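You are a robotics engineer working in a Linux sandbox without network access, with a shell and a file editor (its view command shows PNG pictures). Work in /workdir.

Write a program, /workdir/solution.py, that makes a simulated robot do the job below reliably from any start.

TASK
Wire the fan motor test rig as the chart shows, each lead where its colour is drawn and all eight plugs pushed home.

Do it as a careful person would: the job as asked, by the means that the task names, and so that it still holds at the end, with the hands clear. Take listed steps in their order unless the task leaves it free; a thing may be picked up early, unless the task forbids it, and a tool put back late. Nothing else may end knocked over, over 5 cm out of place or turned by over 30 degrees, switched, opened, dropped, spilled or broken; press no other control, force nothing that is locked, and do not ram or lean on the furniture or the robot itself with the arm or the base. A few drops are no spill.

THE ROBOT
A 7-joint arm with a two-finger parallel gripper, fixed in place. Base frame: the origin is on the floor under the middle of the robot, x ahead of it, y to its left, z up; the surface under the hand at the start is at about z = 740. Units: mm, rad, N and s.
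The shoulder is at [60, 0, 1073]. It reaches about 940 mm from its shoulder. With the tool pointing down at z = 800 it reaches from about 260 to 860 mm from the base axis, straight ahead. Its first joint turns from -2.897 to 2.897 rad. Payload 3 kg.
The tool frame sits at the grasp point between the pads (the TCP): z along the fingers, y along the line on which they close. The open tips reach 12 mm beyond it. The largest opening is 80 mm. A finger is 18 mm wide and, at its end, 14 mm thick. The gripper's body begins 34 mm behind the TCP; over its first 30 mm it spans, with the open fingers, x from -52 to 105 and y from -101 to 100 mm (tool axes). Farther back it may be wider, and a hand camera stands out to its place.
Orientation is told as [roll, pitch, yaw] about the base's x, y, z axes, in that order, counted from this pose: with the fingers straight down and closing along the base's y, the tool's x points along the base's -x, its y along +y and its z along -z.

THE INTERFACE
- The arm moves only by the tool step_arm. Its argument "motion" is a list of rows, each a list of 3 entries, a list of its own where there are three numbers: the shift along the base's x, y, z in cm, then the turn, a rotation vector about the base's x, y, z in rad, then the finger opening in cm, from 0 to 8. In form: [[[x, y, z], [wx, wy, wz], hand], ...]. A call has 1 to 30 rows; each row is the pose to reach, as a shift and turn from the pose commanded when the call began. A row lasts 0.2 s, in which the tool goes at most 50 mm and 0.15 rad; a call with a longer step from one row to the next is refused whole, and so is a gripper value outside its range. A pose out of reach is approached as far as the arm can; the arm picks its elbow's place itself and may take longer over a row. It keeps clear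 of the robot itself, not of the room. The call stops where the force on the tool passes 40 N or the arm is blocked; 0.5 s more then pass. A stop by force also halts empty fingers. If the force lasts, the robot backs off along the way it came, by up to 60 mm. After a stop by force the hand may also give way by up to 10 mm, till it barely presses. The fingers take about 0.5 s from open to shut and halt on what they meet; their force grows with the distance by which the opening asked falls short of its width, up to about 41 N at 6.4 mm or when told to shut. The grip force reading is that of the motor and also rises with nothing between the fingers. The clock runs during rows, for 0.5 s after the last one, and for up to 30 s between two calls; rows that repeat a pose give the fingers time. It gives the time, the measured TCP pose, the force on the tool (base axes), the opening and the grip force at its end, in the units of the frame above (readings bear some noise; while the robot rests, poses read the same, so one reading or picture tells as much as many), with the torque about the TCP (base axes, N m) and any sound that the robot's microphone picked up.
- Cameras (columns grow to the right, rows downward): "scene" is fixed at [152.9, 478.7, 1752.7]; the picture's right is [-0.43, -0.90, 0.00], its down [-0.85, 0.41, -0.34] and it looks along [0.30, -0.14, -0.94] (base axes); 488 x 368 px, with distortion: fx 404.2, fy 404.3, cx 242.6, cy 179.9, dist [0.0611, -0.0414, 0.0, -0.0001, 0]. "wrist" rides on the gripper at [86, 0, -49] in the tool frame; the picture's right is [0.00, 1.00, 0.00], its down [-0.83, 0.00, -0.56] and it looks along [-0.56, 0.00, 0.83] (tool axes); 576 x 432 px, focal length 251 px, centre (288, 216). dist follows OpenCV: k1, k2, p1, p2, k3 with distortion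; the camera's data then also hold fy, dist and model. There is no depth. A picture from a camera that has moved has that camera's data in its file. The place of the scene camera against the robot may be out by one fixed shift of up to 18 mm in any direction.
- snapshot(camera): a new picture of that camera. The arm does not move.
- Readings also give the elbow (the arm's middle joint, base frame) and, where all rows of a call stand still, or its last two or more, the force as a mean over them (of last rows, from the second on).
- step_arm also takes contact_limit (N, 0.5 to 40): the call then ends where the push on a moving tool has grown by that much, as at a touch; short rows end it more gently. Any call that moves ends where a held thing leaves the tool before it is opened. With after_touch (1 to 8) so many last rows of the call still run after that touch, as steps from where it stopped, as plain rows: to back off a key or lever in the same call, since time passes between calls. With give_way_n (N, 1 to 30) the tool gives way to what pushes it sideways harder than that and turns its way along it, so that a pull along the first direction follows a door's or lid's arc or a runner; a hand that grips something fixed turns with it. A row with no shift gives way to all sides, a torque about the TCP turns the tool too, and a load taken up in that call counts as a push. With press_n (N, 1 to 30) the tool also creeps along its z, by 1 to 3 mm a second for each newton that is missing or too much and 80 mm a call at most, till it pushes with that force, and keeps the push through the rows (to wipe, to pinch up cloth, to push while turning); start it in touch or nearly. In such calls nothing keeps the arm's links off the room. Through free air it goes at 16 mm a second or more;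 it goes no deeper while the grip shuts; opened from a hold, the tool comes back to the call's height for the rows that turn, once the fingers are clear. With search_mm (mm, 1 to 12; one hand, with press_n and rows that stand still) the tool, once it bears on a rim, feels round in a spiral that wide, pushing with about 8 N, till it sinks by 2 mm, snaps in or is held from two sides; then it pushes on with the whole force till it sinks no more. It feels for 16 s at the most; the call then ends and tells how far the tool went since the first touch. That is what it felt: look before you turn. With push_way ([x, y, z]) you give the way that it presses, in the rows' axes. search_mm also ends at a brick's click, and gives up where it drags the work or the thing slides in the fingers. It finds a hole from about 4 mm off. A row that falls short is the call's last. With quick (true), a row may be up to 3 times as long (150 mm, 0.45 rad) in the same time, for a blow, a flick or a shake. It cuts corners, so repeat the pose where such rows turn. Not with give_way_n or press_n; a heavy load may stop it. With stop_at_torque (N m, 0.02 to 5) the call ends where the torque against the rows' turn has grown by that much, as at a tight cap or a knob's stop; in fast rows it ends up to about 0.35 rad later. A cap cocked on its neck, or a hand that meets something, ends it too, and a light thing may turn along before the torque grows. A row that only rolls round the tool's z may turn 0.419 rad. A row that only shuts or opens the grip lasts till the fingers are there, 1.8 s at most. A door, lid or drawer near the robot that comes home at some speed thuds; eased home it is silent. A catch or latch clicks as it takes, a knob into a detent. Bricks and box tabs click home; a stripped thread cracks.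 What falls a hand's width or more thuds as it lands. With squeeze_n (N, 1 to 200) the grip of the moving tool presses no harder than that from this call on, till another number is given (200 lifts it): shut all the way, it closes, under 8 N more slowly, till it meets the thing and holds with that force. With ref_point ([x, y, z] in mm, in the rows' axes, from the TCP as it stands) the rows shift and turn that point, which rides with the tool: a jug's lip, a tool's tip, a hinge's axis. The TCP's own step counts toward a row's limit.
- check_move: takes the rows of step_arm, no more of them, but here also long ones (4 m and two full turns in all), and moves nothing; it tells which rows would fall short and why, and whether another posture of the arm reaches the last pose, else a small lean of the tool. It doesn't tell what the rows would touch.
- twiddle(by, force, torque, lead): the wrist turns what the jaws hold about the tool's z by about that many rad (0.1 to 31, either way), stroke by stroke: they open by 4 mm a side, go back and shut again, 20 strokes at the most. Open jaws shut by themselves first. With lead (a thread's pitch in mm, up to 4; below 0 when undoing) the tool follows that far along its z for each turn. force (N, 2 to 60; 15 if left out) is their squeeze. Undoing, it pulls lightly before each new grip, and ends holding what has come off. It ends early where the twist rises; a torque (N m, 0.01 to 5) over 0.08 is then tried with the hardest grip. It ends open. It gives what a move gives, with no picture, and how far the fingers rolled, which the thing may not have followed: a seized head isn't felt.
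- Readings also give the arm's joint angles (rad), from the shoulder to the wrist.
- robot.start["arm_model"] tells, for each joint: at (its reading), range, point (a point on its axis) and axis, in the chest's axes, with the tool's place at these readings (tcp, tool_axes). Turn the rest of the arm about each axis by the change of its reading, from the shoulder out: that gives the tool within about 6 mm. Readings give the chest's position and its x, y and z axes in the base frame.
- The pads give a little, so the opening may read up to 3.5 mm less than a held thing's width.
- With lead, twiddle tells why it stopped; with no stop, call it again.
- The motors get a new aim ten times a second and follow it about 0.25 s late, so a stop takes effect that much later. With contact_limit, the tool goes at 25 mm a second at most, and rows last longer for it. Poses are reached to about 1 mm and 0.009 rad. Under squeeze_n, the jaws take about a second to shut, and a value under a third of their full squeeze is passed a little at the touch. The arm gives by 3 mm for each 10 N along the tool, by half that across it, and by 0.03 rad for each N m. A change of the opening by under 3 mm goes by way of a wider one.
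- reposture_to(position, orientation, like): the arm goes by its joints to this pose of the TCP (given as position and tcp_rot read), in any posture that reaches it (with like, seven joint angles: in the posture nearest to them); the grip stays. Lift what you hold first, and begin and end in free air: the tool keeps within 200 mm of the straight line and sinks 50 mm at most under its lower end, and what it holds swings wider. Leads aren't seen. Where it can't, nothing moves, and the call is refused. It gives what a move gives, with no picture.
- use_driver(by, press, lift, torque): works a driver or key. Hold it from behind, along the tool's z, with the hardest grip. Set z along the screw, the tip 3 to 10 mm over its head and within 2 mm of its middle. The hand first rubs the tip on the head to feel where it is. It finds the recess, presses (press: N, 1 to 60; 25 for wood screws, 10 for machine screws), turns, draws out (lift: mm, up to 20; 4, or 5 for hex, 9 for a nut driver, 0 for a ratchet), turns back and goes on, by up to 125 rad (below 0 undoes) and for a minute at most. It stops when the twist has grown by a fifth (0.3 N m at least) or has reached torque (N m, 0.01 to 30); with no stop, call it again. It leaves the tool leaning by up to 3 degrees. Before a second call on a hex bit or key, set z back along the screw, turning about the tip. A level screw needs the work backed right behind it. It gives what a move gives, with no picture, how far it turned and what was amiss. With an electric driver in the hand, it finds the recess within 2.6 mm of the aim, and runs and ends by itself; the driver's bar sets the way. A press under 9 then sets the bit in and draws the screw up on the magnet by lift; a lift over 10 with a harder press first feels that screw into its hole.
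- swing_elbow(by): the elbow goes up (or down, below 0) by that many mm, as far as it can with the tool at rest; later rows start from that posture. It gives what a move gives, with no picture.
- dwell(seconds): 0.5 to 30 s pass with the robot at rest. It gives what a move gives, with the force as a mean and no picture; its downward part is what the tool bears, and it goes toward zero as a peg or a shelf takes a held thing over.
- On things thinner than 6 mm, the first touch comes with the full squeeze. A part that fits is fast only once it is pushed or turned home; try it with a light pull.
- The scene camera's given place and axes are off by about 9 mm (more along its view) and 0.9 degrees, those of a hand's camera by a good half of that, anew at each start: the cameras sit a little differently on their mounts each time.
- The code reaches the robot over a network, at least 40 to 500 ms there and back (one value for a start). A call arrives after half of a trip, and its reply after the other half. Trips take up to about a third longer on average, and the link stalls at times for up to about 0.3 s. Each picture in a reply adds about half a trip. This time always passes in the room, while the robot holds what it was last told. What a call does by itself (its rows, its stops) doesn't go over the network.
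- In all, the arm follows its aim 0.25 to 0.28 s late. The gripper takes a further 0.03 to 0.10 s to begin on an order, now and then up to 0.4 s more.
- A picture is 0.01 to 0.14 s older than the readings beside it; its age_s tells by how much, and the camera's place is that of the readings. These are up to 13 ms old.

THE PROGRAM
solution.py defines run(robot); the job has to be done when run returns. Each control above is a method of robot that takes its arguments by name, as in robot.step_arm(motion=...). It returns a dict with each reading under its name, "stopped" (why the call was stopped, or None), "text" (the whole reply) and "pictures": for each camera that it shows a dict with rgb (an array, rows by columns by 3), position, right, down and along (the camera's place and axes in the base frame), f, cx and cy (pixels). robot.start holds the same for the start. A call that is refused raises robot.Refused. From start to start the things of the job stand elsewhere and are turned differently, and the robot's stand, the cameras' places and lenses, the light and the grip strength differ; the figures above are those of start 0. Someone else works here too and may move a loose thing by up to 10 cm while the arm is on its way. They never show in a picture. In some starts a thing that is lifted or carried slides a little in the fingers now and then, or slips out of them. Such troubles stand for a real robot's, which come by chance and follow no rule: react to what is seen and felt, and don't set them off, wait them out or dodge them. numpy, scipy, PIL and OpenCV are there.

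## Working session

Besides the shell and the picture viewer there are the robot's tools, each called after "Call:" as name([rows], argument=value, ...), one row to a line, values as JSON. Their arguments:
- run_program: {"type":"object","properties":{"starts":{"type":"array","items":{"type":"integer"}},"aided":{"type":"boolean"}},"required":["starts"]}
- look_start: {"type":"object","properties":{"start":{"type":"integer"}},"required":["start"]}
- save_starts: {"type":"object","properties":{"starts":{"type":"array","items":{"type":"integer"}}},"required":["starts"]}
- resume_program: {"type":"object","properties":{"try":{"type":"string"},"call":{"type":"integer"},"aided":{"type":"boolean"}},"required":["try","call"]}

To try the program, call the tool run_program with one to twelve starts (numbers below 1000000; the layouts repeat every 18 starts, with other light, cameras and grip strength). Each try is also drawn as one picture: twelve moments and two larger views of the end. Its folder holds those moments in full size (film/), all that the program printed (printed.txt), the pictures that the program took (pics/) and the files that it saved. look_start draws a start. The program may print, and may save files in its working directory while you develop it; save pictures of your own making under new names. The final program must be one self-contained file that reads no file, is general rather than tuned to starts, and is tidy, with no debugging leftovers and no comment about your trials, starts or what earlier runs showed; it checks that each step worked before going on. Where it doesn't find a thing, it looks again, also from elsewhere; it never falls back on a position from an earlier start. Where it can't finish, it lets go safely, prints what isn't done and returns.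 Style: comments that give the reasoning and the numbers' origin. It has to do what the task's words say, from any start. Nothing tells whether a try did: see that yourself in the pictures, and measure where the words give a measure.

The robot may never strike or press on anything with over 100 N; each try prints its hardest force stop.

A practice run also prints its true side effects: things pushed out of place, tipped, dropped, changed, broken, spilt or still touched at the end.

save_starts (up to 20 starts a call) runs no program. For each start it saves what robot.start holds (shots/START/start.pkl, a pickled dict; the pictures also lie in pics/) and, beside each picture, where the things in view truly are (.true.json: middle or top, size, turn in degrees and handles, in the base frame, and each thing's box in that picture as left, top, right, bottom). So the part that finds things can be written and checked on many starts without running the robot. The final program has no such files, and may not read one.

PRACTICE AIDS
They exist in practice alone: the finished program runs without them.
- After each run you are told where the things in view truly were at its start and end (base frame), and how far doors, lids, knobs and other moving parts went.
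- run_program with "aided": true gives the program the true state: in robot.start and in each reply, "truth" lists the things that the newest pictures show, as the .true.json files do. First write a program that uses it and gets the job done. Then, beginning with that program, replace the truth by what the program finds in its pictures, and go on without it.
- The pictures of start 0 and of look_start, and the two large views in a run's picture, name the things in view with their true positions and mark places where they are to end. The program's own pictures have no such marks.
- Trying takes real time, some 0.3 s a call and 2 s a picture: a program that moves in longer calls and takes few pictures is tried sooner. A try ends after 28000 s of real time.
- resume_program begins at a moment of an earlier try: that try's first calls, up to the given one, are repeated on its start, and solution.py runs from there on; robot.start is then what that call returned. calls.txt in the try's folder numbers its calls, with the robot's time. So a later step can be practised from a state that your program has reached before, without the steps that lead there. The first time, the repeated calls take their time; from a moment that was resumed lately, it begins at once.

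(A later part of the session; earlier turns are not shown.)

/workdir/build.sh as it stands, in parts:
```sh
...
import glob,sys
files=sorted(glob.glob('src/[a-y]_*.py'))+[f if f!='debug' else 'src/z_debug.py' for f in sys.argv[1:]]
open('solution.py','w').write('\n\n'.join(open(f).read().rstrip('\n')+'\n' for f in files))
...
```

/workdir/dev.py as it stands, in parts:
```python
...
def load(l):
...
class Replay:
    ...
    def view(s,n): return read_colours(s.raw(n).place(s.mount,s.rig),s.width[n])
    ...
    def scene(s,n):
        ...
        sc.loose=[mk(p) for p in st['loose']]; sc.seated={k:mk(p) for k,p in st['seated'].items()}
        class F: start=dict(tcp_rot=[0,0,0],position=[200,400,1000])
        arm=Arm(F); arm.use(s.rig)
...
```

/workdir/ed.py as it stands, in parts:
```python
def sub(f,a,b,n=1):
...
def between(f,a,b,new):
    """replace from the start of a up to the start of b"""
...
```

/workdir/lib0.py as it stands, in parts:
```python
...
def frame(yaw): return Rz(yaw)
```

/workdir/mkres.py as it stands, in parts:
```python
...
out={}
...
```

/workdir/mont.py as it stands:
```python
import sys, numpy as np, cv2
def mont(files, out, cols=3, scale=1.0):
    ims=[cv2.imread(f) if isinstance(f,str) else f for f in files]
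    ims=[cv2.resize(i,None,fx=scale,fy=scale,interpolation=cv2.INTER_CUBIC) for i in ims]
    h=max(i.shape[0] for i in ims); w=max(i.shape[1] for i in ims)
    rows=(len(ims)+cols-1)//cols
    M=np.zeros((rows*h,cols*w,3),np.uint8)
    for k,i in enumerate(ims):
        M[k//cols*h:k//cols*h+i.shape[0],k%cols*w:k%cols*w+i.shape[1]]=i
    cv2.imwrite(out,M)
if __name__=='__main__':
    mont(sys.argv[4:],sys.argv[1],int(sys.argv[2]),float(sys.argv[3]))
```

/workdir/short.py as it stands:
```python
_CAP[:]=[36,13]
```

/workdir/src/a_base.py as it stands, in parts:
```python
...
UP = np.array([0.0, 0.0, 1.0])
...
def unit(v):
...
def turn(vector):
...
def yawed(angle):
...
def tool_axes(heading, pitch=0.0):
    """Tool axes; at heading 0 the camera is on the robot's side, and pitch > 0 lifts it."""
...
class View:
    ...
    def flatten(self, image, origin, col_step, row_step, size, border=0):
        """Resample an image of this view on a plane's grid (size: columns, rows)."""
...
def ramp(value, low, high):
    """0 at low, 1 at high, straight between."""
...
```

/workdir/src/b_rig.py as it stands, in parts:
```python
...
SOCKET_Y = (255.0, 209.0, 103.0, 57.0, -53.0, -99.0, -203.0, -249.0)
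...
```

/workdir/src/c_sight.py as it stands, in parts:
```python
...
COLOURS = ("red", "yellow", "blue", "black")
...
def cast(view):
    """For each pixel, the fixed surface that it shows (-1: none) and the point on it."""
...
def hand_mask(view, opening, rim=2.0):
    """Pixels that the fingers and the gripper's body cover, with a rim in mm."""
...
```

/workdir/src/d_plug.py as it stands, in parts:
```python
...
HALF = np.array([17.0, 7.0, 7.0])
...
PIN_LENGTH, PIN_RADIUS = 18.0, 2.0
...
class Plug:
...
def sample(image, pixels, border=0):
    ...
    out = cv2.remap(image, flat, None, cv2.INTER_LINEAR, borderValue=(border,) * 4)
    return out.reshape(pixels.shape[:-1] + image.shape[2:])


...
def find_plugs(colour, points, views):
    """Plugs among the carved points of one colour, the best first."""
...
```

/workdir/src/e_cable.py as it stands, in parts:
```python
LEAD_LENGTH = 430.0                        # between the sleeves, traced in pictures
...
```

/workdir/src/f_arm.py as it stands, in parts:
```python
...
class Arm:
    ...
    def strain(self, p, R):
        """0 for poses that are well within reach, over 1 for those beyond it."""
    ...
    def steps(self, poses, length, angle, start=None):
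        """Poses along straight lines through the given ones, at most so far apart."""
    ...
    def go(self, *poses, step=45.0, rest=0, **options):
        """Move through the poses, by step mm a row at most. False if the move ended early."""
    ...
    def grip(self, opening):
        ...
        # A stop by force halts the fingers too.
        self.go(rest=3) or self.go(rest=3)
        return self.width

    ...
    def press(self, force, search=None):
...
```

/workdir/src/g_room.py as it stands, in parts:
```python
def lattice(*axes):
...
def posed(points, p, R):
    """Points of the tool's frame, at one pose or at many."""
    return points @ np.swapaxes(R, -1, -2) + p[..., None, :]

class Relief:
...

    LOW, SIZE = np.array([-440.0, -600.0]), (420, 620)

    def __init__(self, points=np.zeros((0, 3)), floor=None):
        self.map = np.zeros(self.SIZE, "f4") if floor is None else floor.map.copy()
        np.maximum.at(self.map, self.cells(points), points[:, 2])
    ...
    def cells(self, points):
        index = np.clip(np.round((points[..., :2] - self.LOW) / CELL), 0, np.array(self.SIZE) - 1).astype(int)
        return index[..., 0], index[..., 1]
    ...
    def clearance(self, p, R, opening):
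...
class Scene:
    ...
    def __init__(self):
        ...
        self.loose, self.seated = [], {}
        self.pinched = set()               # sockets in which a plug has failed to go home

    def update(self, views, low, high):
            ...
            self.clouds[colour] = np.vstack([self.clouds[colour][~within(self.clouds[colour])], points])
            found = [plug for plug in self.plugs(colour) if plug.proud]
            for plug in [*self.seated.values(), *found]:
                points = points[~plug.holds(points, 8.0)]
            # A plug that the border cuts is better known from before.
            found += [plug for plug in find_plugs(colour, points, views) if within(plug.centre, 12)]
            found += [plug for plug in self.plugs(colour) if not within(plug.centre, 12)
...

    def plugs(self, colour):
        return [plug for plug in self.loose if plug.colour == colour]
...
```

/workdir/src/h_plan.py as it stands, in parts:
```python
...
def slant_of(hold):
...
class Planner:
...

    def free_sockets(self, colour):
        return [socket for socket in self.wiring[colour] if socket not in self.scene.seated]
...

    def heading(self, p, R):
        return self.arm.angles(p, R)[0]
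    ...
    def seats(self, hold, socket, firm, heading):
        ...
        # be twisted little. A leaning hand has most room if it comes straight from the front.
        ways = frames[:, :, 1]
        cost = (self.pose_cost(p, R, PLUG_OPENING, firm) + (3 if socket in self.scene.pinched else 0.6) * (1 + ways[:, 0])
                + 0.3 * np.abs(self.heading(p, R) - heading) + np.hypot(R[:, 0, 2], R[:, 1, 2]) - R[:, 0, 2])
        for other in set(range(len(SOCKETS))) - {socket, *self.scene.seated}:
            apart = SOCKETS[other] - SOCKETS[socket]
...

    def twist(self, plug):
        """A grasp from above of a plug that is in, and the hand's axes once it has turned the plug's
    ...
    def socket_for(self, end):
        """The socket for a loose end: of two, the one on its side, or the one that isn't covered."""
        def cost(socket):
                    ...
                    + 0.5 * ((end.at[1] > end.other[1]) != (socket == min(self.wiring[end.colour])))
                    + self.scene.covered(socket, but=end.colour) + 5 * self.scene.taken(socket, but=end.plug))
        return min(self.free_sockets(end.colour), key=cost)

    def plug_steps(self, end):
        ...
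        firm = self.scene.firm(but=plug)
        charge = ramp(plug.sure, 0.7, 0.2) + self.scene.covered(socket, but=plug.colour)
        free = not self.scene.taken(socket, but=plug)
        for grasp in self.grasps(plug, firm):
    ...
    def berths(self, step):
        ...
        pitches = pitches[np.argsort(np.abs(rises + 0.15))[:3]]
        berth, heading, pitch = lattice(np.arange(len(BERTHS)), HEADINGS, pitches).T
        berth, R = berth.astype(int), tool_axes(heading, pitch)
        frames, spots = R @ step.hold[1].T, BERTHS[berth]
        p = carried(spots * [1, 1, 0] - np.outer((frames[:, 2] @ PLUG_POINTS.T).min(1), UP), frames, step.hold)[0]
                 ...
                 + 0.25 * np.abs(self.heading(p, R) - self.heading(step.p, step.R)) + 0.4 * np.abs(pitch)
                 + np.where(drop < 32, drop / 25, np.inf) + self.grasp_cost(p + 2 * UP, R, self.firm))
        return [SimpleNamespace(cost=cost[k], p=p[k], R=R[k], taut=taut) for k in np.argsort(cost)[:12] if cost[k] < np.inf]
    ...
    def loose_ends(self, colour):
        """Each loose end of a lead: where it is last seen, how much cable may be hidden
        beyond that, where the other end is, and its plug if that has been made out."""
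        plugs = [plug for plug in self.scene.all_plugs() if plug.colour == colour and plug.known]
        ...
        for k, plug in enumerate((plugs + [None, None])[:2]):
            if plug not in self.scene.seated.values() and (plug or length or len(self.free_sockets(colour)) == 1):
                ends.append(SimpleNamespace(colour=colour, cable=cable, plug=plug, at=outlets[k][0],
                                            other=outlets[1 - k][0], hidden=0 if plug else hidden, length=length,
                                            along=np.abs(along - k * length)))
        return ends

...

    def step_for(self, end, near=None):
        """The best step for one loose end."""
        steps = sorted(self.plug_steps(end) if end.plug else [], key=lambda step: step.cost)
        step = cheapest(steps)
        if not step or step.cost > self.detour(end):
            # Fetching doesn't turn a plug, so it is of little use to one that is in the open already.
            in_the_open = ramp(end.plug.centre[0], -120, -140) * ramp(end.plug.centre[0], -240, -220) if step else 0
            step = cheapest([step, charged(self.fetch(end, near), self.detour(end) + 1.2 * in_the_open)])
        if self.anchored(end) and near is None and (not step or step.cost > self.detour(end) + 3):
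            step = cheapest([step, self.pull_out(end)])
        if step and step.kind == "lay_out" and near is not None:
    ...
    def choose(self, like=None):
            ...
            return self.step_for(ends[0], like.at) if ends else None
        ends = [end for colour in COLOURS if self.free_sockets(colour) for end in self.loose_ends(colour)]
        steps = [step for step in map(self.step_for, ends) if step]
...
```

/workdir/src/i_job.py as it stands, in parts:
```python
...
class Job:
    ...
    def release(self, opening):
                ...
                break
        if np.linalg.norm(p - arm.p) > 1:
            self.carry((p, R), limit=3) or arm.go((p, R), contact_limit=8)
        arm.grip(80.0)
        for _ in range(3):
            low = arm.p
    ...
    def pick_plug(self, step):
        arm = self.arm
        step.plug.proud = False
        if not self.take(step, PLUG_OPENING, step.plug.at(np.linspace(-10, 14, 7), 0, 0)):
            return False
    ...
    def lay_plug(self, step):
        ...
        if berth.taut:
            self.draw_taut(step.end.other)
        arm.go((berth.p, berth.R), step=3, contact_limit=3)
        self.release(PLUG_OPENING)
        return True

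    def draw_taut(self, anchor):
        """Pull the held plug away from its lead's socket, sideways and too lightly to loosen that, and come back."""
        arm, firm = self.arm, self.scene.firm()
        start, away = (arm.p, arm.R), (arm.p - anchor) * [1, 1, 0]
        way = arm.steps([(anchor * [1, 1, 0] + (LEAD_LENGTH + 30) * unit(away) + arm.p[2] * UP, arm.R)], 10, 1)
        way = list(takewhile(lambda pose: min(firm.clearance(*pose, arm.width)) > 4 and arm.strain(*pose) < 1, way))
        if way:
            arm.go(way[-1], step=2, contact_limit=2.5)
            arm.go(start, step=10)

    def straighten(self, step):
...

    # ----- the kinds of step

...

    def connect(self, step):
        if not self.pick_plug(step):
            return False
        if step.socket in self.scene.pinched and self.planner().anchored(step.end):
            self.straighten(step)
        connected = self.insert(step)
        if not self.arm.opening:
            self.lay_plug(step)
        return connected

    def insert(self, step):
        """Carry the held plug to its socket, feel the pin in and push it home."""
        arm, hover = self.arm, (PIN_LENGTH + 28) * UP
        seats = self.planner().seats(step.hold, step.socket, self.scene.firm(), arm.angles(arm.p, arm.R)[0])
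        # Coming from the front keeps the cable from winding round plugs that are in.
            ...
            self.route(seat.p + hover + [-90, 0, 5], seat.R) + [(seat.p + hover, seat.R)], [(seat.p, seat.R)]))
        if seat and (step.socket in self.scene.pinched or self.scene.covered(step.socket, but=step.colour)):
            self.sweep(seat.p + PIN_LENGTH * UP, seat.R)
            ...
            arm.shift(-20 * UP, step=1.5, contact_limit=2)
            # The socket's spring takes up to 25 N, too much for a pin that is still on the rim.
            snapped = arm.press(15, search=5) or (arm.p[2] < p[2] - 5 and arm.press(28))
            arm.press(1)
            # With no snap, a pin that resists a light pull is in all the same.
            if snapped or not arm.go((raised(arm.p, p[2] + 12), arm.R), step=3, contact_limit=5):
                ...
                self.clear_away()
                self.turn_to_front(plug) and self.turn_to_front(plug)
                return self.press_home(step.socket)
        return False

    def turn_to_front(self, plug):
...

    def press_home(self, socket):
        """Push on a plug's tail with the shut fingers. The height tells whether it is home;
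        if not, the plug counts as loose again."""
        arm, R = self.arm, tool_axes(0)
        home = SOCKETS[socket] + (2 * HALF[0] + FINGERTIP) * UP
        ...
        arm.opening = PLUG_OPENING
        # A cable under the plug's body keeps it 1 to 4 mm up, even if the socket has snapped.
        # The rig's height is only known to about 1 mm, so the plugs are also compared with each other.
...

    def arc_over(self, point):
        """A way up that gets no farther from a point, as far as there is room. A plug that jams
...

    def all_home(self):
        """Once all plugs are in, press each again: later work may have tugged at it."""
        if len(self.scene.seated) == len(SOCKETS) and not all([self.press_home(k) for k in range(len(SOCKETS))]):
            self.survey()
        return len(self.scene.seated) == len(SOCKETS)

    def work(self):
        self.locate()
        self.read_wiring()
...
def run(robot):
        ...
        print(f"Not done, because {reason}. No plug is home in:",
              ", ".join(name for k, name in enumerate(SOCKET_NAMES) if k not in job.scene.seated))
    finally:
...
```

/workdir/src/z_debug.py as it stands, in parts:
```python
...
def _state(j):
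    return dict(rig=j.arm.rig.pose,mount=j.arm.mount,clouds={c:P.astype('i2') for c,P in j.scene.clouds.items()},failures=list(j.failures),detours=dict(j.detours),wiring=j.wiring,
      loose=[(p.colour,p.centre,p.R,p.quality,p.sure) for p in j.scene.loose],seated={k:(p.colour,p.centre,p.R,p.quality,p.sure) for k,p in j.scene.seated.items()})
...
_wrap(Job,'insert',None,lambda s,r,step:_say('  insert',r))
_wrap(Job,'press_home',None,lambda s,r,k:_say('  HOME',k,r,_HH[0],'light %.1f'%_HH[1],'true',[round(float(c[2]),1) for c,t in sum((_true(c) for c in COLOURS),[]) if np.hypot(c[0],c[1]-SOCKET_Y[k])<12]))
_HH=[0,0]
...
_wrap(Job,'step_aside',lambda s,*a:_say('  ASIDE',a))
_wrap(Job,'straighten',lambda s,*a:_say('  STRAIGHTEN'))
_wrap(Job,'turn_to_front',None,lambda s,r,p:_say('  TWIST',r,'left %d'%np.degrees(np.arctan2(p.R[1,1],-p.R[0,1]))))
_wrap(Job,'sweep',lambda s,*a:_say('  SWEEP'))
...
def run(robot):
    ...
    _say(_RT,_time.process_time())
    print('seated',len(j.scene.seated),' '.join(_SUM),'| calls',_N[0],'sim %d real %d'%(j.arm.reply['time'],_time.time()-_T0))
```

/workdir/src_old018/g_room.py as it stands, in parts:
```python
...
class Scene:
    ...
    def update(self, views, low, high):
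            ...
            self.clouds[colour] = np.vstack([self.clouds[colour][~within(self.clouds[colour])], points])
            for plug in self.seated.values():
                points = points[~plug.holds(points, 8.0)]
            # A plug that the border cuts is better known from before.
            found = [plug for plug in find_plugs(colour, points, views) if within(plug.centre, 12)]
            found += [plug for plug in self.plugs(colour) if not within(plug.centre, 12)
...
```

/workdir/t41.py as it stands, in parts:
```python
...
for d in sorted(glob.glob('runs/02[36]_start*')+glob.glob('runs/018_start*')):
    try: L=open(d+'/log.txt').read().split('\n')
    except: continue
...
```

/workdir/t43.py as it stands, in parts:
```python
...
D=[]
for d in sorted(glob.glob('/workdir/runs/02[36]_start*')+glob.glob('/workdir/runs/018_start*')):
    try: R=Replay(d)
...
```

```bash
cd /workdir && cat ed.py && cat > p1.py <<'E'
from ed import *
# --- scene
sub('src/g_room.py','''        self.pinched = set()               # sockets in which a plug has failed to go home''','''        self.pinched = Counter()           # how often a plug has stood proud in each socket''')
sub('src/g_room.py','''            found = [plug for plug in self.plugs(colour) if plug.proud]
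            for plug in [*self.seated.values(), *found]:
''','''            for plug in self.seated.values():
''')
sub('src/g_room.py','''            found += [plug for plug in find_plugs(''','''            found = [plug for plug in find_plugs(''')
sub('src/g_room.py','''    def plugs(self, colour):''','''    def home(self, *sockets):
        return all(socket in self.seated and not self.seated[socket].proud for socket in sockets)

    def plugs(self, colour):''')
# --- planner
P='src/h_plan.py'
between(P,'    def free_sockets(self, colour):','    def heading(self, p, R):','''    def free_sockets(self, end):
        """The sockets of an end's lead that no other plug is in."""
        return [socket for socket in self.wiring[end.colour] if self.scene.seated.get(socket, end.plug) is end.plug]

    def anchored(self, end):
        """Whether the lead's other plug is in its socket."""
        return len(self.free_sockets(end)) == 1

''')
sub(P,'''        ways = frames[:, :, 1]
        cost = (self.pose_cost(p, R, PLUG_OPENING, firm) + (3 if socket in self.scene.pinched else 0.6) * (1 + ways[:, 0])
                + 0.3 * np.abs(self.heading(p, R) - heading) + np.hypot(R[:, 0, 2], R[:, 1, 2]) - R[:, 0, 2])
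''','''        ways, care = frames[:, :, 1], 4 if self.scene.pinched[socket] else 1
        cost = (self.pose_cost(p, R, PLUG_OPENING, firm) + np.hypot(R[:, 0, 2], R[:, 1, 2]) - R[:, 0, 2]
                + care * (0.6 * (1 + ways[:, 0]) + 0.3 * np.abs(self.heading(p, R) - heading)))
''')
sub(P,'''    def twist(self, plug):''','''    def stretches(self, step):
        """Poses of the tool from which to draw the lead of an upright plug taut, the best first.

        The pin leans towards the other plug, so that a loop slips off it. The more the lead is
        drawn to the socket's side, the less the plug has to turn against its cable afterwards."""
        anchor, stretches = step.end.other, []
        for aside in np.radians(np.arange(0, 61, 10)):
            outwards = yawed(np.pi - np.copysign(aside, SOCKET_Y[step.socket] - anchor[1]))
            centres = anchor + np.outer([0.65 * LEAD_LENGTH, LEAD_LENGTH + 30], outwards @ unit([1, 0, 0.4]))
            p, R = carried(centres, np.array([outwards @ yawed(np.pi) @ turn([0, -0.45, 0]) @ PIN_DOWN] * 2), step.hold)
            cost = self.pose_cost(p, R, PLUG_OPENING, self.firm).max() - 0.5 * aside
            stretches += [SimpleNamespace(cost=cost + seat.cost, p=p[0], R=R[0])
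                          for seat in self.seats(step.hold, step.socket, self.firm, self.heading(p[0], R[0]))[:1]]
        return sorted((stretch for stretch in stretches if stretch.cost < np.inf), key=lambda stretch: stretch.cost)

    def twist(self, plug):''')
sub(P,'''                    + self.scene.covered(socket, but=end.colour) + 5 * self.scene.taken(socket, but=end.plug))
        return min(self.free_sockets(end.colour), key=cost)''','''                    + self.scene.covered(socket, but=end.colour) + 5 * self.scene.taken(socket, but=end.plug)
                    - 10 * (socket in self.scene.seated))
        return min(self.free_sockets(end), key=cost)''')
sub(P,'''"""The socket for a loose end: of two, the one on its side, or the one that isn't covered."""''','''"""The socket for an end: of two, the one it is in, the one on its side, or the one that isn't covered."""''')
sub(P,'''        charge = ramp(plug.sure, 0.7, 0.2) + self.scene.covered(socket, but=plug.colour)
''','''        charge = (ramp(plug.sure, 0.7, 0.2) + self.scene.covered(socket, but=plug.colour)
                  + 1.5 * plug.proud * (self.scene.pinched[socket] - 1))
''')
sub(P,'''        berth, heading, pitch = lattice(np.arange(len(BERTHS)), HEADINGS, pitches).T
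        berth, R = berth.astype(int), tool_axes(heading, pitch)
''','''        # One that is laid on its sleeve stays propped up by it, so the hand then leans sideways.
        rolls = [-0.8, 0.8] if step.hold[1][1, 2] > 0.3 else [0]
        berth, heading, pitch, roll = lattice(np.arange(len(BERTHS)), HEADINGS, pitches, rolls).T
        berth, R = berth.astype(int), yawed(heading) @ turn(np.outer(roll, [1, 0, 0])) @ tool_axes(0, pitch)
''')
sub(P,'np.where(drop < 32, drop / 25, np.inf)','np.where(drop < 32 + 60 * np.abs(roll), drop / 25, np.inf)')
sub(P,'''            if plug not in self.scene.seated.values() and (plug or length or len(self.free_sockets(colour)) == 1):
                ends.append(SimpleNamespace(colour=colour, cable=cable, plug=plug, at=outlets[k][0],
                                            other=outlets[1 - k][0], hidden=0 if plug else hidden, length=length,
                                            along=np.abs(along - k * length)))
''','''            end = SimpleNamespace(colour=colour, cable=cable, plug=plug, at=outlets[k][0], other=outlets[1 - k][0],
                                  hidden=0 if plug else hidden, length=length, along=np.abs(along - k * length))
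            if plug.proud or plug in self.scene.loose if plug else length or self.anchored(end):
                ends.append(end)
''')
sub(P,'"""Each loose end of a lead: where it is last seen, how much cable may be hidden\n        beyond that,','"""Each end of a lead that isn\'t home: where it is last seen, how much cable may be hidden\n        beyond that,')
sub(P,'''        step = cheapest(steps)
        if not step or step.cost > self.detour(end):
''','''        step = cheapest(steps)
        if end.plug and end.plug.proud:
            # If it stands on its own cable, only a pull against the other plug helps, so that goes in first.
            waits = not self.anchored(end) and not self.scene.covered(self.socket_for(end), but=end.colour)
            return charged(step, 10 * waits)
        if not step or step.cost > self.detour(end):
''')
sub(P,"for colour in COLOURS if self.free_sockets(colour) for end in","for colour, pair in self.wiring.items() if not self.scene.home(*pair) for end in")
# --- job
J='src/i_job.py'
sub(J,'''        step.plug.proud = False
''','')
sub(J,'''            self.draw_taut(step.end.other)
        arm.go((berth.p''','''            self.draw_taut(step.end.other)
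            arm.go((berth.p + 25 * UP, berth.R), step=10)
        arm.go((berth.p''')
between(J,'    def draw_taut(self, anchor):','    # ----- the kinds of step','''    def draw_taut(self, anchor):
        """Pull the held plug away from its lead's socket, too lightly to loosen the plug there.
        A cable keeps the hooks that it has been bent into, and this takes them out."""
        arm, firm = self.arm, self.scene.firm()
        way = arm.steps([(raised(anchor + (LEAD_LENGTH + 50) * unit(arm.p - anchor), arm.p[2]), arm.R)], 10, 1)
        way = list(takewhile(lambda pose: min(firm.clearance(*pose, arm.width)) > 4 and arm.strain(*pose) < 1, way))
        if way:
            arm.go(way[-1], step=2, contact_limit=2.5)

''')
between(J,'    def connect(self, step):','    def insert(self, step):','''    def connect(self, step):
        if not self.pick_plug(step):
            if step.plug.proud:
                self.press_home(step.socket)
            return False
        if step.plug.proud and self.planner().anchored(step.end):
            if self.carry_to(self.planner().stretches(step), lambda start: (self.route(start.p, start.R), [])):
                self.draw_taut(step.end.other)
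        connected = self.insert(step)
        if not self.arm.opening:
            self.lay_plug(step)
        return connected

''')
sub(J,"if seat and (step.socket in self.scene.pinched or","if seat and (self.scene.pinched[step.socket] or")
between(J,"            # The socket's spring takes up to 25 N","            # With no snap, a pin",'''            # A pin that is 5 mm down is in the hole, and may be pushed harder.
            snapped = arm.press(15, search=5) or (5 < p[2] - arm.p[2] < PIN_LENGTH + 5 and arm.press(28))
            arm.press(1)
            sunk = p[2] - arm.p[2]
''')
sub(J,'''                self.turn_to_front(plug) and self.turn_to_front(plug)
                return self.press_home(step.socket)
        return False
''','''                if self.turn_to_front(plug):
                    self.turn_to_front(plug)
                return self.press_home(step.socket) and not plug.proud
            # If the hand went down by more than the pin is long, the plug has tipped in the fingers.
            if sunk > PIN_LENGTH + 3:
                break
        return False
''')
between(J,'    def press_home(self, socket):','        arm, R = self.arm, tool_axes(0)','''    def press_home(self, socket):
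        """Push on a plug's tail with the shut fingers. The height tells whether it stands proud,
        and whether it is in its socket at all, which is the answer."""
''')
between(J,"        # A cable under the plug's body keeps it 1 to 4 mm up",'    def arc_over(self, point):','''        plug = self.scene.seated[socket]
        if not -4 < height < 10:
            self.scene.forget(plug)
            return False
        # A cable under the plug's body keeps it 1 to 4 mm up, even if the socket has snapped.
        # The rig's height is only known to about 1 mm, so the plugs are also compared with each other.
        self.heights[socket] = height
        plug.proud = bool(height > min(1.8, np.median(list(self.heights.values())) + 0.7))
        plug.centre, plug.sure = SOCKETS[socket] + (HALF[0] + height * plug.proud) * UP, 1.0
        self.scene.pinched[socket] += plug.proud
        return True

''')
between(J,'    def all_home(self):','    def work(self):','''    def all_home(self):
        """Once all plugs are in, press each again: later work may have tugged at it."""
        sockets = range(len(SOCKETS))
        if self.scene.home(*sockets) and not all([self.press_home(socket) for socket in sockets]):
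            self.survey()
        return self.scene.home(*sockets)

''')
sub(J,"if k not in job.scene.seated))","if not job.scene.home(k)))")
sub(J,'''            self.carry((p, R), limit=3) or arm.go((p, R), contact_limit=8)
''','''            if not self.carry((p, R), limit=3):
                arm.go((p, R), contact_limit=8)
''')
sub(J,'''        if np.linalg.norm(p - arm.p) > 1:
            if not self.carry((p, R), limit=3):
                arm.go((p, R), contact_limit=8)
''','''        if np.linalg.norm(p - arm.p) > 1 and not self.carry((p, R), limit=3):
            arm.go((p, R), contact_limit=8)
''')
sub('src/f_arm.py','''        self.go(rest=3) or self.go(rest=3)
''','''        if not self.go(rest=3):
            self.go(rest=3)
''')
# --- debug
Z='src/z_debug.py'
sub(Z,"_wrap(Job,'straighten',lambda s,*a:_say('  STRAIGHTEN'))\n","_wrap(Planner,'stretches',None,lambda s,r,step:_say('  STRETCH',len(r),[(np.round(x.p),round(float(x.cost),1),int(np.degrees(s.heading(x.p,x.R)))) for x in r[:1]]))\n_wrap(Job,'draw_taut',None,lambda s,r,a:_say('  taut at %d'%np.linalg.norm(s.arm.p-a)))\n")
sub(Z,"_say('  HOME',k,r,","_say('  HOME',k,r and s.scene.home(k),")
sub(Z,"print('seated',len(j.scene.seated),","print('home',sum(j.scene.home(k) for k in range(8)),")
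sub(Z,"detours=dict(j.detours),","detours=dict(j.detours),pinched=dict(j.scene.pinched),proud=[k for k,p in j.scene.seated.items() if p.proud],")
E
python p1.py && python - <<'E'
from ed import *
sub('dev.py',"        class F:","        sc.pinched=Counter(st.get('pinched',{}))\n        for k in st.get('proud',[]): sc.seated[k].proud=True\n        class F:")
E
./build.sh debug short.py; cat mkres.py
```

```text
def sub(f,a,b,n=1):
    f='/workdir/src/'+f if '/' not in f else f
    s=open(f).read(); assert s.count(a)>=1,(f,a); assert n==0 or s.count(a)==n,(f,a,s.count(a)); open(f,'w').write(s.replace(a,b))
def between(f,a,b,new):
    """replace from the start of a up to the start of b"""
    f='/workdir/src/'+f if '/' not in f else f
    s=open(f).read(); assert s.count(a)==1,(f,a,s.count(a)); i=s.index(a); j=s.index(b,i+1) if b else len(s); open(f,'w').write(s[:i]+new+s[j:])
2278 solution.py
# mkres.py RUN_S:n[:name] ... -> res.py (hook for resume_program); names h_* start with the hand as it is
from dev import *
import re,zlib,base64
out={}
for a in sys.argv[1:]:
    run,n,*name=a.split(':'); n=int(n); R=Replay(run); st=R.states[max(m for m in R.states if m<=n+1)]
    t=float(open(R.d+'/calls.txt').read().split('\n')[n-1].split()[1])
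    plain=plain_faces([R.raw(m).place(R.mount,R.rig) for m in R.files if R.width[m]>70 and m<40][1:17])
    out[t]=dict(rig=R.rig.pose.tolist(),mount=np.array(R.mount).tolist(),wiring=R.states[max(R.states)]['wiring'],name=name[0] if name else '',detours=st.get('detours',{}),
        seated={k:(p[0],p[1].tolist(),p[2].tolist()) for k,p in st['seated'].items()},plain=base64.b64encode(zlib.compress(np.packbits(plain).tobytes())).decode())
    print(a,t,sorted(st['seated']),plain.sum())
open('res.py','w').write('_RES='+re.sub(r'np\.int64\((\d+)\)',r'\1',repr(out))+'''
def _loc(s):
    import zlib,base64
    d=_RES[min(_RES,key=lambda t:abs(t-s.robot.start['time']))]
    s.arm.mount=np.array(d['mount']); s.arm.use(Rig(*d['rig'])); s.wiring=d['wiring']; s.detours.update(d['detours'])
    s.plain=np.unpackbits(np.frombuffer(zlib.decompress(base64.b64decode(d['plain'])),'u1')).reshape(432,576)>0
    s.scene.seated={k:Plug(c,p,np.array(R)) for k,(c,p,R) in d['seated'].items()}
    if d['name'][:2]!='h_': s.clear_away()
    if d['name'] and not globals()[d['name']](s): s.views[None]=None; raise Stuck('experiment over')
    s.survey()
Job.locate=_loc; Job.read_wiring=lambda s:None
''')Traceback (most recent call last):
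  File "<stdin>", line 2, in <module>
  File "/workdir/ed.py", line 3, in sub
    s=open(f).read(); assert s.count(a)>=1,(f,a); assert n==0 or s.count(a)==n,(f,a,s.count(a)); open(f,'w').write(s.replace(a,b))
      ~~~~^^^
FileNotFoundError: [Errno 2] No such file or directory: '/workdir/src/dev.py'
```

```bash
cd /workdir && python - <<'E'
from ed import *
sub('./dev.py',"        class F:","        sc.pinched=Counter(st.get('pinched',{}))\n        for k in st.get('proud',[]): sc.seated[k].proud=True\n        class F:")
import glob,re,numpy as np
for d in sorted(glob.glob('runs/02[36]_start*')):
    try: T=open(d+'/log.txt').read()
    except: continue
    H=[(int(m[0]),float(m[1]),[float(x) for x in m[2].split(',') if x.strip()]) for m in re.findall(r'HOME (\d) \w+ \S+ F\S+ light (\S+) true \[(.*)\]',T)]
    ok=[h for k,h,t in H if t and min(t)<61.5]; bad=[h for k,h,t in H if t and min(t)>=61.5]
    if ok: print(d[5:],len(ok),'med %.1f dev %.1f..%.1f'%(np.median(ok),min(ok)-np.median(ok),max(ok)-np.median(ok)),'proud',np.round(np.array(bad)-np.median(ok),1))
E
```

```text
023_start1 2 med 0.1 dev -0.1..0.1 proud []
023_start11 16 med 0.0 dev -0.2..0.4 proud []
023_start12 5 med -0.1 dev -0.2..0.1 proud [3.6 3.5 3.1 1.3 2.5 3.7]
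023_start14 4 med -0.4 dev -0.1..0.3 proud []
023_start15 4 med -0.2 dev -0.2..0.0 proud []
023_start16 17 med -0.3 dev -0.3..0.3 proud []
023_start17 8 med 0.1 dev -19.9..0.2 proud [3.4]
023_start4 16 med -0.5 dev -0.2..0.3 proud [3.]
023_start5 3 med -0.1 dev -0.1..0.0 proud []
023_start6 1 med -0.7 dev 0.0..0.0 proud []
023_start8 8 med -0.3 dev -0.1..0.2 proud []
023_start9 6 med 0.1 dev -0.1..0.1 proud [1.3]
026_start73 4 med -0.3 dev -0.2..0.2 proud [2.5 3.2]
026_start77 3 med 0.7 dev -0.3..0.0 proud [2.5 4.  3.6 3.6 3.2 3.3 2.9 3.5 3.5 1.5 3.8 3.8]
026_start78 6 med -0.5 dev -0.1..0.2 proud [3.4]
026_start80 18 med 0.1 dev -0.1..0.4 proud []
026_start81 9 med 0.1 dev -0.3..0.2 proud [2.4]
026_start84 5 med 0.1 dev -0.3..0.2 proud []
026_start86 4 med -0.2 dev -0.0..0.1 proud [2.4 2.4 2.8 4. ]
026_start87 16 med -0.3 dev -0.2..0.1 proud []
```

```bash
cd /workdir && python - <<'E'
from ed import *
sub('i_job.py',"+ 0.7))\n        plug.centre","+ 0.85))\n        plug.centre")
sub('i_job.py',"# A cable under the plug's body keeps it 1 to 4 mm up,","# A cable under the plug's body keeps it 1.3 to 4 mm up,")
E
cat > t45.py <<'E'
from dev import *
rows=pickle.load(open('cache/proud.pkl','rb'))
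for run,n,k,c,h,tr,s in rows:
    if not tr: continue
    R=Replay(run); m=min(x for x in R.states if x>n); P=R.scene(m); sc=P.scene
    sc.loose=[p for p in sc.loose if not (p.colour==c and np.linalg.norm(p.centre[:2]-SOCKETS[k][:2])<8)]
    pl=Plug(c,SOCKETS[k]+(HALF[0]+3)*UP,yawed(np.pi)@PIN_DOWN); pl.proud=True; pl.sure=1; sc.seated[k]=pl; sc.pinched[k]=1
    P=Planner(P.arm,sc,P.wiring or R.states[max(R.states)]['wiring'],[],Counter())
    e=[e for e in P.loose_ends(c) if e.plug is pl][0]; t=time.time(); st=P.step_for(e)
    o=''
    if P.anchored(e):
        sc.forget(pl); P=Planner(P.arm,sc,P.wiring,[],Counter()); S=P.stretches(st)
        if S:
            h=P.heading(S[0].p,S[0].R); seat=P.seats(st.hold,k,P.firm,h)[0]
            o='n%d %s c%.1f h%d -> seat h%d sleeve %s'%(len(S),S[0].p.round(),S[0].cost,np.degrees(h),np.degrees(P.heading(seat.p,seat.R)),seat.frame[:2,1])
    print(run,n,m,c,k,'anch',P.anchored(e),'cov',sc.covered(k,but=c),st.kind,'%.1f a%d h%d'%(st.cost,np.degrees(slant_of(st.hold)),np.degrees(P.heading(st.p,st.R))),o)
R=Replay('026_80'); P=R.scene(1638); e=P.loose_ends('yellow')[0]; t=time.time(); st=P.step_for(e,e.plug.centre); print(time.time()-t,st.kind,st.cost,np.degrees(slant_of(st.hold)))
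for b in P.berths(st)[:4]: print(b.cost,b.p,b.R[:,2],(b.R@st.hold[1].T)[:,:2].T.ravel(),b.taut)
E
python t45.py
```

```text
023_12 460 498 yellow 0 anch False cov False connect 10.0 a0 h180 
023_12 1266 1306 black 3 anch True cov False connect 0.0 a0 h0 n5 [-132.  -29.  179.] c1.7 h120 -> seat h30 sleeve [-0.87 -0.5 ]
023_12 1447 1488 black 3 anch True cov False connect 0.0 a0 h0 n5 [-133.  -27.  178.] c1.7 h120 -> seat h30 sleeve [-0.87 -0.5 ]
023_17 474 514 black 3 anch False cov False connect 10.0 a0 h0 
023_4 507 547 blue 6 anch True cov False connect 0.8 a-14 h90 n3 [-248. -200.  179.] c3.4 h-66 -> seat h90 sleeve [-1.  0.]
023_9 1280 1310 red 1 anch True cov False connect 0.1 a0 h179 n4 [-268.   96.  176.] c3.5 h0 -> seat h150 sleeve [-0.87  0.5 ]
026_73 332 372 black 7 anch False cov False connect 10.2 a0 h-90 
026_73 1023 1063 black 3 anch True cov False connect 0.0 a0 h0 n5 [-139.  -21.  174.] c1.7 h120 -> seat h30 sleeve [-0.87 -0.5 ]
026_77 513 543 blue 6 anch False cov False connect 10.2 a14 h0 
026_78 1040 1080 black 7 anch True cov False connect 0.0 a0 h0 n4 [-177. -146.  178.] c2.1 h-130 -> seat h-29 sleeve [-0.87  0.5 ]
026_81 1362 1390 blue 6 anch True cov False connect 0.5 a14 h0 
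026_86 256 282 red 1 anch False cov False connect 10.0 a0 h0 
026_86 1209 1249 black 3 anch True cov False connect 0.0 a0 h0 n5 [-138.  -18.  174.] c1.7 h120 -> seat h30 sleeve [-0.87 -0.5 ]
12.380676507949829 lay_out 7.889790992550567 -145.0
6.567857180562651 [-174.71  138.79   68.41] [-0.24  0.74 -0.63] [ 0.74 -0.57  0.35  0.64  0.47 -0.6 ] True
6.610670856139229 [-174.1   138.58   83.9 ] [-0.36  0.79 -0.49] [ 0.79 -0.6   0.12  0.5   0.52 -0.69] True
6.703487530498936 [-173.59  122.44   84.23] [-0.55 -0.67 -0.49] [ 0.92  0.38  0.12  0.35 -0.64 -0.69] True
6.7323535771039715 [-174.1   121.42   83.9 ] [-0.36 -0.79 -0.49] [ 0.79  0.6   0.12  0.5  -0.52 -0.69] True
```

```bash
cd /workdir && cat > p2.py <<'E'
from ed import *
P='src/h_plan.py'
sub(P,"HEADINGS, pitches, rolls).T","HEADINGS[::len(rolls)], pitches, rolls).T")
between(P,'    def stretches(self, step):','    def twist(self, plug):','''    def stretches(self, step):
        """Poses of the tool from which to draw the lead of an upright plug taut, the best first.

        The pin leans towards the other plug, so that a loop slips off it. On the way back, the
        sleeve has to turn to the front by way of that plug's side, or it winds a new loop."""
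        anchor, firm, stretches = step.end.other, self.scene.firm(but=step.plug), []
        side = np.sign(SOCKET_Y[step.socket] - anchor[1])
        for aside in np.radians(np.arange(-15, 61, 15)):
            outwards = yawed(np.pi - side * aside)
            centres = anchor + np.outer([0.65 * LEAD_LENGTH, LEAD_LENGTH + 30], outwards @ unit([1, 0, 0.4]))
            p, R = carried(centres, np.array([outwards @ yawed(np.pi) @ turn([0, -0.45, 0]) @ PIN_DOWN] * 2), step.hold)
            cost, heading = self.pose_cost(p, R, PLUG_OPENING, firm).max() - 0.5 * aside, self.heading(p[0], R[0])
            for seat in self.seats(step.hold, step.socket, firm, heading)[:1] if cost < np.inf else []:
                wrong_way = side * (self.heading(seat.p, seat.R) - heading) > 0
                stretches.append(SimpleNamespace(cost=cost + seat.cost + 3 * wrong_way, p=p[0], R=R[0]))
        return sorted(stretches, key=lambda stretch: stretch.cost)

''')
between(P,"        if end.plug and end.plug.proud:","        if not step or step.cost > self.detour(end):",'''        if end.plug and end.plug.proud:
            return self.reseat(end, steps)
''')
sub(P,'''    def step_for(self, end, near=None):''','''    def reseat(self, end, steps):
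        """The best of these steps for a plug that stands proud. It mostly stands on a loop of its
        own cable, which only a pull against the other plug takes out; so that goes in first."""
        if not self.anchored(end):
            return charged(cheapest(steps), 10)
        return cheapest(charged(step, 0.5 * min([5] + [stretch.cost for stretch in self.stretches(step)]))
                        if step.kind == "connect" else step for step in steps[:12])

    def step_for(self, end, near=None):''')
E
python p2.py; /usr/bin/time -v python t45.py 2>&1 | grep -v "^\s[A-LN-Z]\|^\sM[ai][jn]"
```

```text
bash: line 264: /usr/bin/time: No such file or directory
```

```bash
cd /workdir && echo "import resource; print(resource.getrusage(0).ru_maxrss/1e3,'MB')" >> t45.py; sed -i "s/st.kind,'%.1f a%d/'%.1fs'%(time.time()-t),st.kind,'%.1f a%d/" t45.py; python t45.py
```

```text
023_12 460 498 yellow 0 anch False cov False 0.8s connect 10.0 a0 h180 
023_12 1266 1306 black 3 anch True cov False 1.2s connect 0.9 a0 h0 n4 [-132.  -29.  179.] c1.7 h120 -> seat h30 sleeve [-0.87 -0.5 ]
023_12 1447 1488 black 3 anch True cov False 1.2s connect 0.8 a0 h0 n4 [-133.  -27.  178.] c1.7 h120 -> seat h30 sleeve [-0.87 -0.5 ]
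023_17 474 514 black 3 anch False cov False 0.8s connect 10.0 a0 h0 
023_4 507 547 blue 6 anch True cov False 1.1s connect 2.2 a0 h89 n3 [-229. -239.  179.] c2.7 h-60 -> seat h60 sleeve [-0.87  0.5 ]
023_9 1280 1310 red 1 anch True cov False 1.3s connect 1.0 a0 h0 n5 [-134.  326.  179.] c1.7 h120 -> seat h30 sleeve [-0.87 -0.5 ]
026_73 332 372 black 7 anch False cov False 0.7s connect 10.2 a0 h-90 
026_73 1023 1063 black 3 anch True cov False 1.3s connect 0.8 a0 h0 n3 [-139.  -21.  174.] c1.7 h120 -> seat h30 sleeve [-0.87 -0.5 ]
026_77 513 543 blue 6 anch False cov False 0.6s connect 10.2 a14 h0 
026_78 1040 1080 black 7 anch True cov False 1.3s connect 1.1 a14 h0 n4 [-139. -172.  178.] c2.0 h-120 -> seat h-24 sleeve [-0.91  0.41]
026_81 1362 1390 blue 6 anch True cov False 1.2s connect 1.8 a0 h90 n3 [-233. -235.  178.] c2.6 h-60 -> seat h60 sleeve [-0.87  0.5 ]
026_86 256 282 red 1 anch False cov False 0.5s connect 10.0 a0 h0 
026_86 1209 1249 black 3 anch True cov False 1.1s connect 0.8 a0 h0 n3 [-138.  -18.  174.] c1.7 h120 -> seat h30 sleeve [-0.87 -0.5 ]
6.186126947402954 lay_out 7.919760565454172 -145.0
6.610670856139229 [-174.1   138.58   83.9 ] [-0.36  0.79 -0.49] [ 0.79 -0.6   0.12  0.5   0.52 -0.69] True
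6.7323535771039715 [-174.1   121.42   83.9 ] [-0.36 -0.79 -0.49] [ 0.79  0.6   0.12  0.5  -0.52 -0.69] True
6.781357239922264 [-174.86  140.05   68.41] [-0.04  0.77 -0.63] [ 0.57 -0.74  0.35  0.74  0.29 -0.6 ] True
6.827494558391292 [-174.1   101.42   83.9 ] [-0.36 -0.79 -0.49] [ 0.79  0.6   0.12  0.5  -0.52 -0.69] True
347.2 MB
```

```bash
cd /workdir && for s in 1 5 6 14 15; do echo "== $s"; tail -c 300 runs/023_start$s/printed.txt; tail -1 runs/023_start$s/log.txt | cut -c1-100; done; free -m; cat /sys/fs/cgroup/memory.max /sys/fs/cgroup/memory.events 2>/dev/null; dmesg 2>/dev/null | grep -i "killed\|oom" | tail -8 | cut -c1-220; sed -n 110,202p src/c_sight.py
```

```text
== 1
[298 684s] rough connect red c1.8 at[-217   90    7] h78 t13 a-76 q0.71 s2.1 sock1
== 5
[290 759s]   seat h-174 c1.1
== 6
[74 146s]   -> True q [ 0.6  0.4  0.   2.   0.   0.7 -0.2]
== 14
[327 729s] STEP fetch red c4.3 at[-96 220  27] h-21 t0 hang95(hid0) end[-49 185   7] pz34.9 spot[-19
== 15
[335 676s]   held True w 13.3 [-1  1 -1] dt1 > [-1  1 -1] dt1 
               total        used        free      shared  buff/cache   available
Mem:            3984         370        3204          13         681        3614
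Swap:              0           0           0
    """Votes for the black lead: on bright faces it is what is darker, elsewhere a thin dark line."""
    # The table is lit unevenly, so its own brightness is taken from a window wider than a plug.
    window = np.ones((int(45 * view.K[0, 0] / view.t[2]) // 2 * 2 + 1,) * 2, "u1")
    inner, shaded = ~grown((surface != SURFACE["table"]) | view.hand), shade(x, y)
    behind = cv2.dilate(np.where(inner, cv2.blur(bright, (3, 3)) + shaded, -3).astype("f4"), window)
    behind = cv2.erode(np.where(inner, behind, 3).astype("f4"), window)
    behind = np.minimum(behind, 0.5) - shaded
    faces = 2 * surface.astype("f4")
    for name, box in list(SOLIDS.items())[1:]:
        top = (view.floor > box[2][1] - 0.01) & (surface == SURFACE[name])
        faces += top
        for face in (top, ~top & (surface == SURFACE[name])):
            if (face & ~view.hand).any():
                behind[face] = np.median(bright[face & ~view.hand])
    behind[surface < 0] = 0
    plain = 1 - ramp(chroma, 0.25, 0.4)
    # Over the rail, a pixel that lacks the wood's colour is black too, however glossy.
    darker = behind - bright + 1.2 * np.maximum(0.33 - chroma, 0) * ~grown(surface != SURFACE["rail"], 7)
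    darker = darker * ramp(-bright, 0.2, 0.5) * plain
    # Closing fills the streaks of gloss and the bright ring on a plug's tail.
    darker = cv2.morphologyEx(darker.astype("f4"), cv2.MORPH_CLOSE, np.ones((window.shape[0] // 12 + 1,) * 2))
    votes = 2 * ramp(darker, 0.15, 0.8) - 1
    could_be = plain * ramp(-bright, 0.6, 1.0)
    dim = (grown(np.isin(surface, [SURFACE["meter"], SURFACE["rotor"]])) | (behind < -1.1)
           | (surface == SURFACE["table"]) & (shaded > 0.45))
    votes[dim] = -1
    # The rig's edges, the boxes' feet and lettering, the rotor and the dial's rim look like dark lines too.
    meter = surface == SURFACE["meter"]
    lined = ((cv2.morphologyEx(faces, cv2.MORPH_GRADIENT, np.ones((5, 5), "u1")) > 0) | (surface == SURFACE["rotor"])
             | (x > BOX_X[0] + 1) & (np.abs(y) < 300) & (view.floor < BOX_TOP - 1)
             | meter & ((view.floor < BOX_TOP - 1) | (x > 92) | (x > 15) & (np.abs(y - np.mean(BOX_Y["meter"])) > 42)))
    lines = np.where(lined, 0, 1.1 * ramp(dark_lines(view), 0.08, 0.22) - 0.1)
    return np.maximum(votes, could_be * (1 + lines) - 1)


def read_colours(view, opening):
    """Give the view, per pixel and lead colour, .tint (0 to about 1) and .votes (-1 to 1).

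    Against the grey table, (redness, yellowness) is about (1.25, 0.1) for the red
    lead, (0.2, 1.6) for the yellow, (-0.55, -0.75) for the blue, (0.25, 0.35) for
    the rail and (-0.2, -0.35) for the supply; the limits lie between these. The
    black lead is darker than the table by about 1.6."""
    surface, (x, y, view.floor) = cast(view)
    view.hand = hand_mask(view, opening)
    table = (surface == SURFACE["table"]) & ~view.hand
    red, yellow, bright = balanced(view, table if table.sum() > 2000 else ~view.hand)
    blue, chroma = -red - yellow, np.hypot(red, yellow)
    yellow = yellow * ramp(red, -0.1, 0) * ramp(yellow - red, -0.1, 0.2)
    view.tint = np.dstack([*np.clip([red, yellow, blue / 1.1], 0, 1), (-bright - chroma) / 1.3]).astype("f4")

    wood, supply = grown(surface == SURFACE["rail"], 7), grown(surface == SURFACE["supply"])
    votes = np.dstack([2 * ramp(red, 0.35, 0.75) - 1, 2 * ramp(yellow - 0.35 * wood, 0.15, 0.55) - 1,
                       np.where(supply, ramp(blue, 0.75, 1.0) - ramp(blue, 0.4, 0.2), 2 * ramp(blue, 0.3, 0.8) - 1),
                       black_votes(view, surface, x, y, bright, chroma)])
    # One lead may hide another; the floor and the sockets' rings have colours of their own.
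    votes = np.where((votes < 0) & (votes.max(-1, keepdims=True) > 0.3), 0.3 * votes, votes)
    rings = (np.abs(view.floor - BOX_TOP) < 0.1) & (np.abs(x) < RING_RADIUS + 2)
    rings[rings] = np.hypot(x[rings], np.abs(y[rings, None] - SOCKET_Y).min(1)) < RING_RADIUS + 2
    beyond = grown(surface < 0, 9)
    votes[beyond] = np.minimum(votes[beyond], 0)
    votes[rings] = np.minimum(votes[rings], [0, 1, 1, 0])
    votes[view.hand] = 0
    view.votes = votes.astype("f4")
    return view


def carve(views, low, high):
    """Points (a CELL apart, between two corners) that the views agree are of each colour."""
    xs, ys, zs = (np.arange(a, b, CELL) for a, b in zip(low, high))
    found = [[] for _ in COLOURS]
    for z in zs:
        yes = np.zeros((len(ys), len(xs), len(COLOURS)), "f4")
        net = yes.copy()
        for view in views:
            plane = (np.array([xs[0], ys[0], z]), [CELL, 0, 0], [0, CELL, 0], (len(xs), len(ys)))
            votes = view.flatten(view.votes, *plane)
            votes[view.flatten(view.floor, *plane) > z] = 0
            yes += np.maximum(votes, 0)
            net += votes
        # Two views fix a point; a vote against counts thrice, but less for black,
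        # whose gloss often looks grey.
        agreed = yes + (net - yes) * np.array([3, 3, 3, 1.7], "f4") > 1.6
        for k, points in enumerate(found):
            rows, cols = np.nonzero(agreed[..., k])
            points.append(np.column_stack([xs[cols], ys[rows], np.full(len(rows), z)]))
    clouds = {colour: np.concatenate(points) for colour, points in zip(COLOURS, found)}
    # Lettering, seams and the boxes' feet are dark too, but lie on the rig's faces.
    points = clouds["black"]
    flat = np.any([(np.linalg.norm(points - np.clip(points, *np.array(SOLIDS[name]).T), axis=1) < 2.5)
                   for name in (*BOX_Y, "rotor")], 0)
    x, y, z = points.T
    clouds["black"] = points[~flat & ((x < BOX_X[0]) | (z > 10) & (x < 80) | (np.abs(y) > RAIL_Y[1]))]
    return clouds
```

```bash
cd /workdir && cat > p3.py <<'E'
from ed import *
sub('c_sight.py','''    surface, (x, y, view.floor) = cast(view)
    view.hand = hand_mask(view, opening)
''','''    surface, (x, y, z) = cast(view)
    view.floor, view.hand = z.astype("f4"), hand_mask(view, opening)
''')
sub('c_sight.py','''np.dstack([*np.clip([red, yellow, blue / 1.1], 0, 1), (-bright - chroma) / 1.3]).astype("f4")''','''packed(np.dstack([*np.clip([red, yellow, blue / 1.1], 0, 1), (-bright - chroma) / 1.3]))''')
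sub('c_sight.py','view.votes = votes.astype("f4")','view.votes = packed(votes)')
sub('c_sight.py','votes = view.flatten(view.votes, *plane)','votes = unpacked(view.flatten(view.votes, *plane))')
sub('c_sight.py','def read_colours(view, opening):','''def packed(image):
    """An image in thousandths, which takes half the memory."""
    return np.round(1000 * image).astype("i2")


def unpacked(image):
    return image * np.float32(0.001) if image.dtype == "i2" else image


def read_colours(view, opening):''')
sub('d_plug.py','return out.reshape(pixels.shape[:-1] + image.shape[2:])','return unpacked(out).reshape(pixels.shape[:-1] + image.shape[2:])')
sub('g_room.py','return points @ np.swapaxes(R, -1, -2) + p[..., None, :]','return points.astype("f4") @ np.swapaxes(R, -1, -2).astype("f4") + p[..., None, :].astype("f4")')
sub('g_room.py','np.array([-440.0, -600.0]), (420, 620)','np.array([-440, -600], "f4"), np.array([420, 620], "f4")')
sub('g_room.py','np.zeros(self.SIZE, "f4") if','np.zeros(self.SIZE.astype(int), "f4") if')
sub('g_room.py','0, np.array(self.SIZE) - 1).astype(int)','0, self.SIZE - 1).astype("i2")')
E
python p3.py; python t46.py; grep -n "sample(" src/b_rig.py src/c_wiring.py src/e_cable.py
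```

```text
start rss 108 peak 132 cpu 1.3
replay rss 109 peak 132 cpu 1.3
views 16 rss 250 peak 249 cpu 8.2
update rss 236 peak 271 cpu 20.5
[('red', array([115.3, 374.3,   8.8]), np.float64(0.71)), ('red', array([ 56.6, 380.9,   7. ]), np.float64(0.71)), ('yellow', array([-29.4, 169.3,  34.7]), np.float64(0.67)), ('yellow', array([-43.9, -76.3,   8.7]), np.float64(0.6)), ('blue', array([-102.4, -342.1,    7. ]), np.float64(0.71)), ('blue', array([ -45.1, -278. ,   10.4]), np.float64(0.59))] {'red': 4797, 'yellow': 7553, 'blue': 5173, 'black': 3076}
close rss 266 peak 271 cpu 22.0
choose rss 270 peak 304 cpu 25.0
choose rss 273 peak 316 cpu 26.9
fine lay_out rss 278 peak 320 cpu 28.4
choose rss 277 peak 320 cpu 30.3
fine fetch rss 277 peak 320 cpu 30.6
cal rss 279 peak 320 cpu 44.4
src/c_wiring.py:34:        strip = sample(flat, supply + share * (motor - supply) + window, border=1).mean(0)
```

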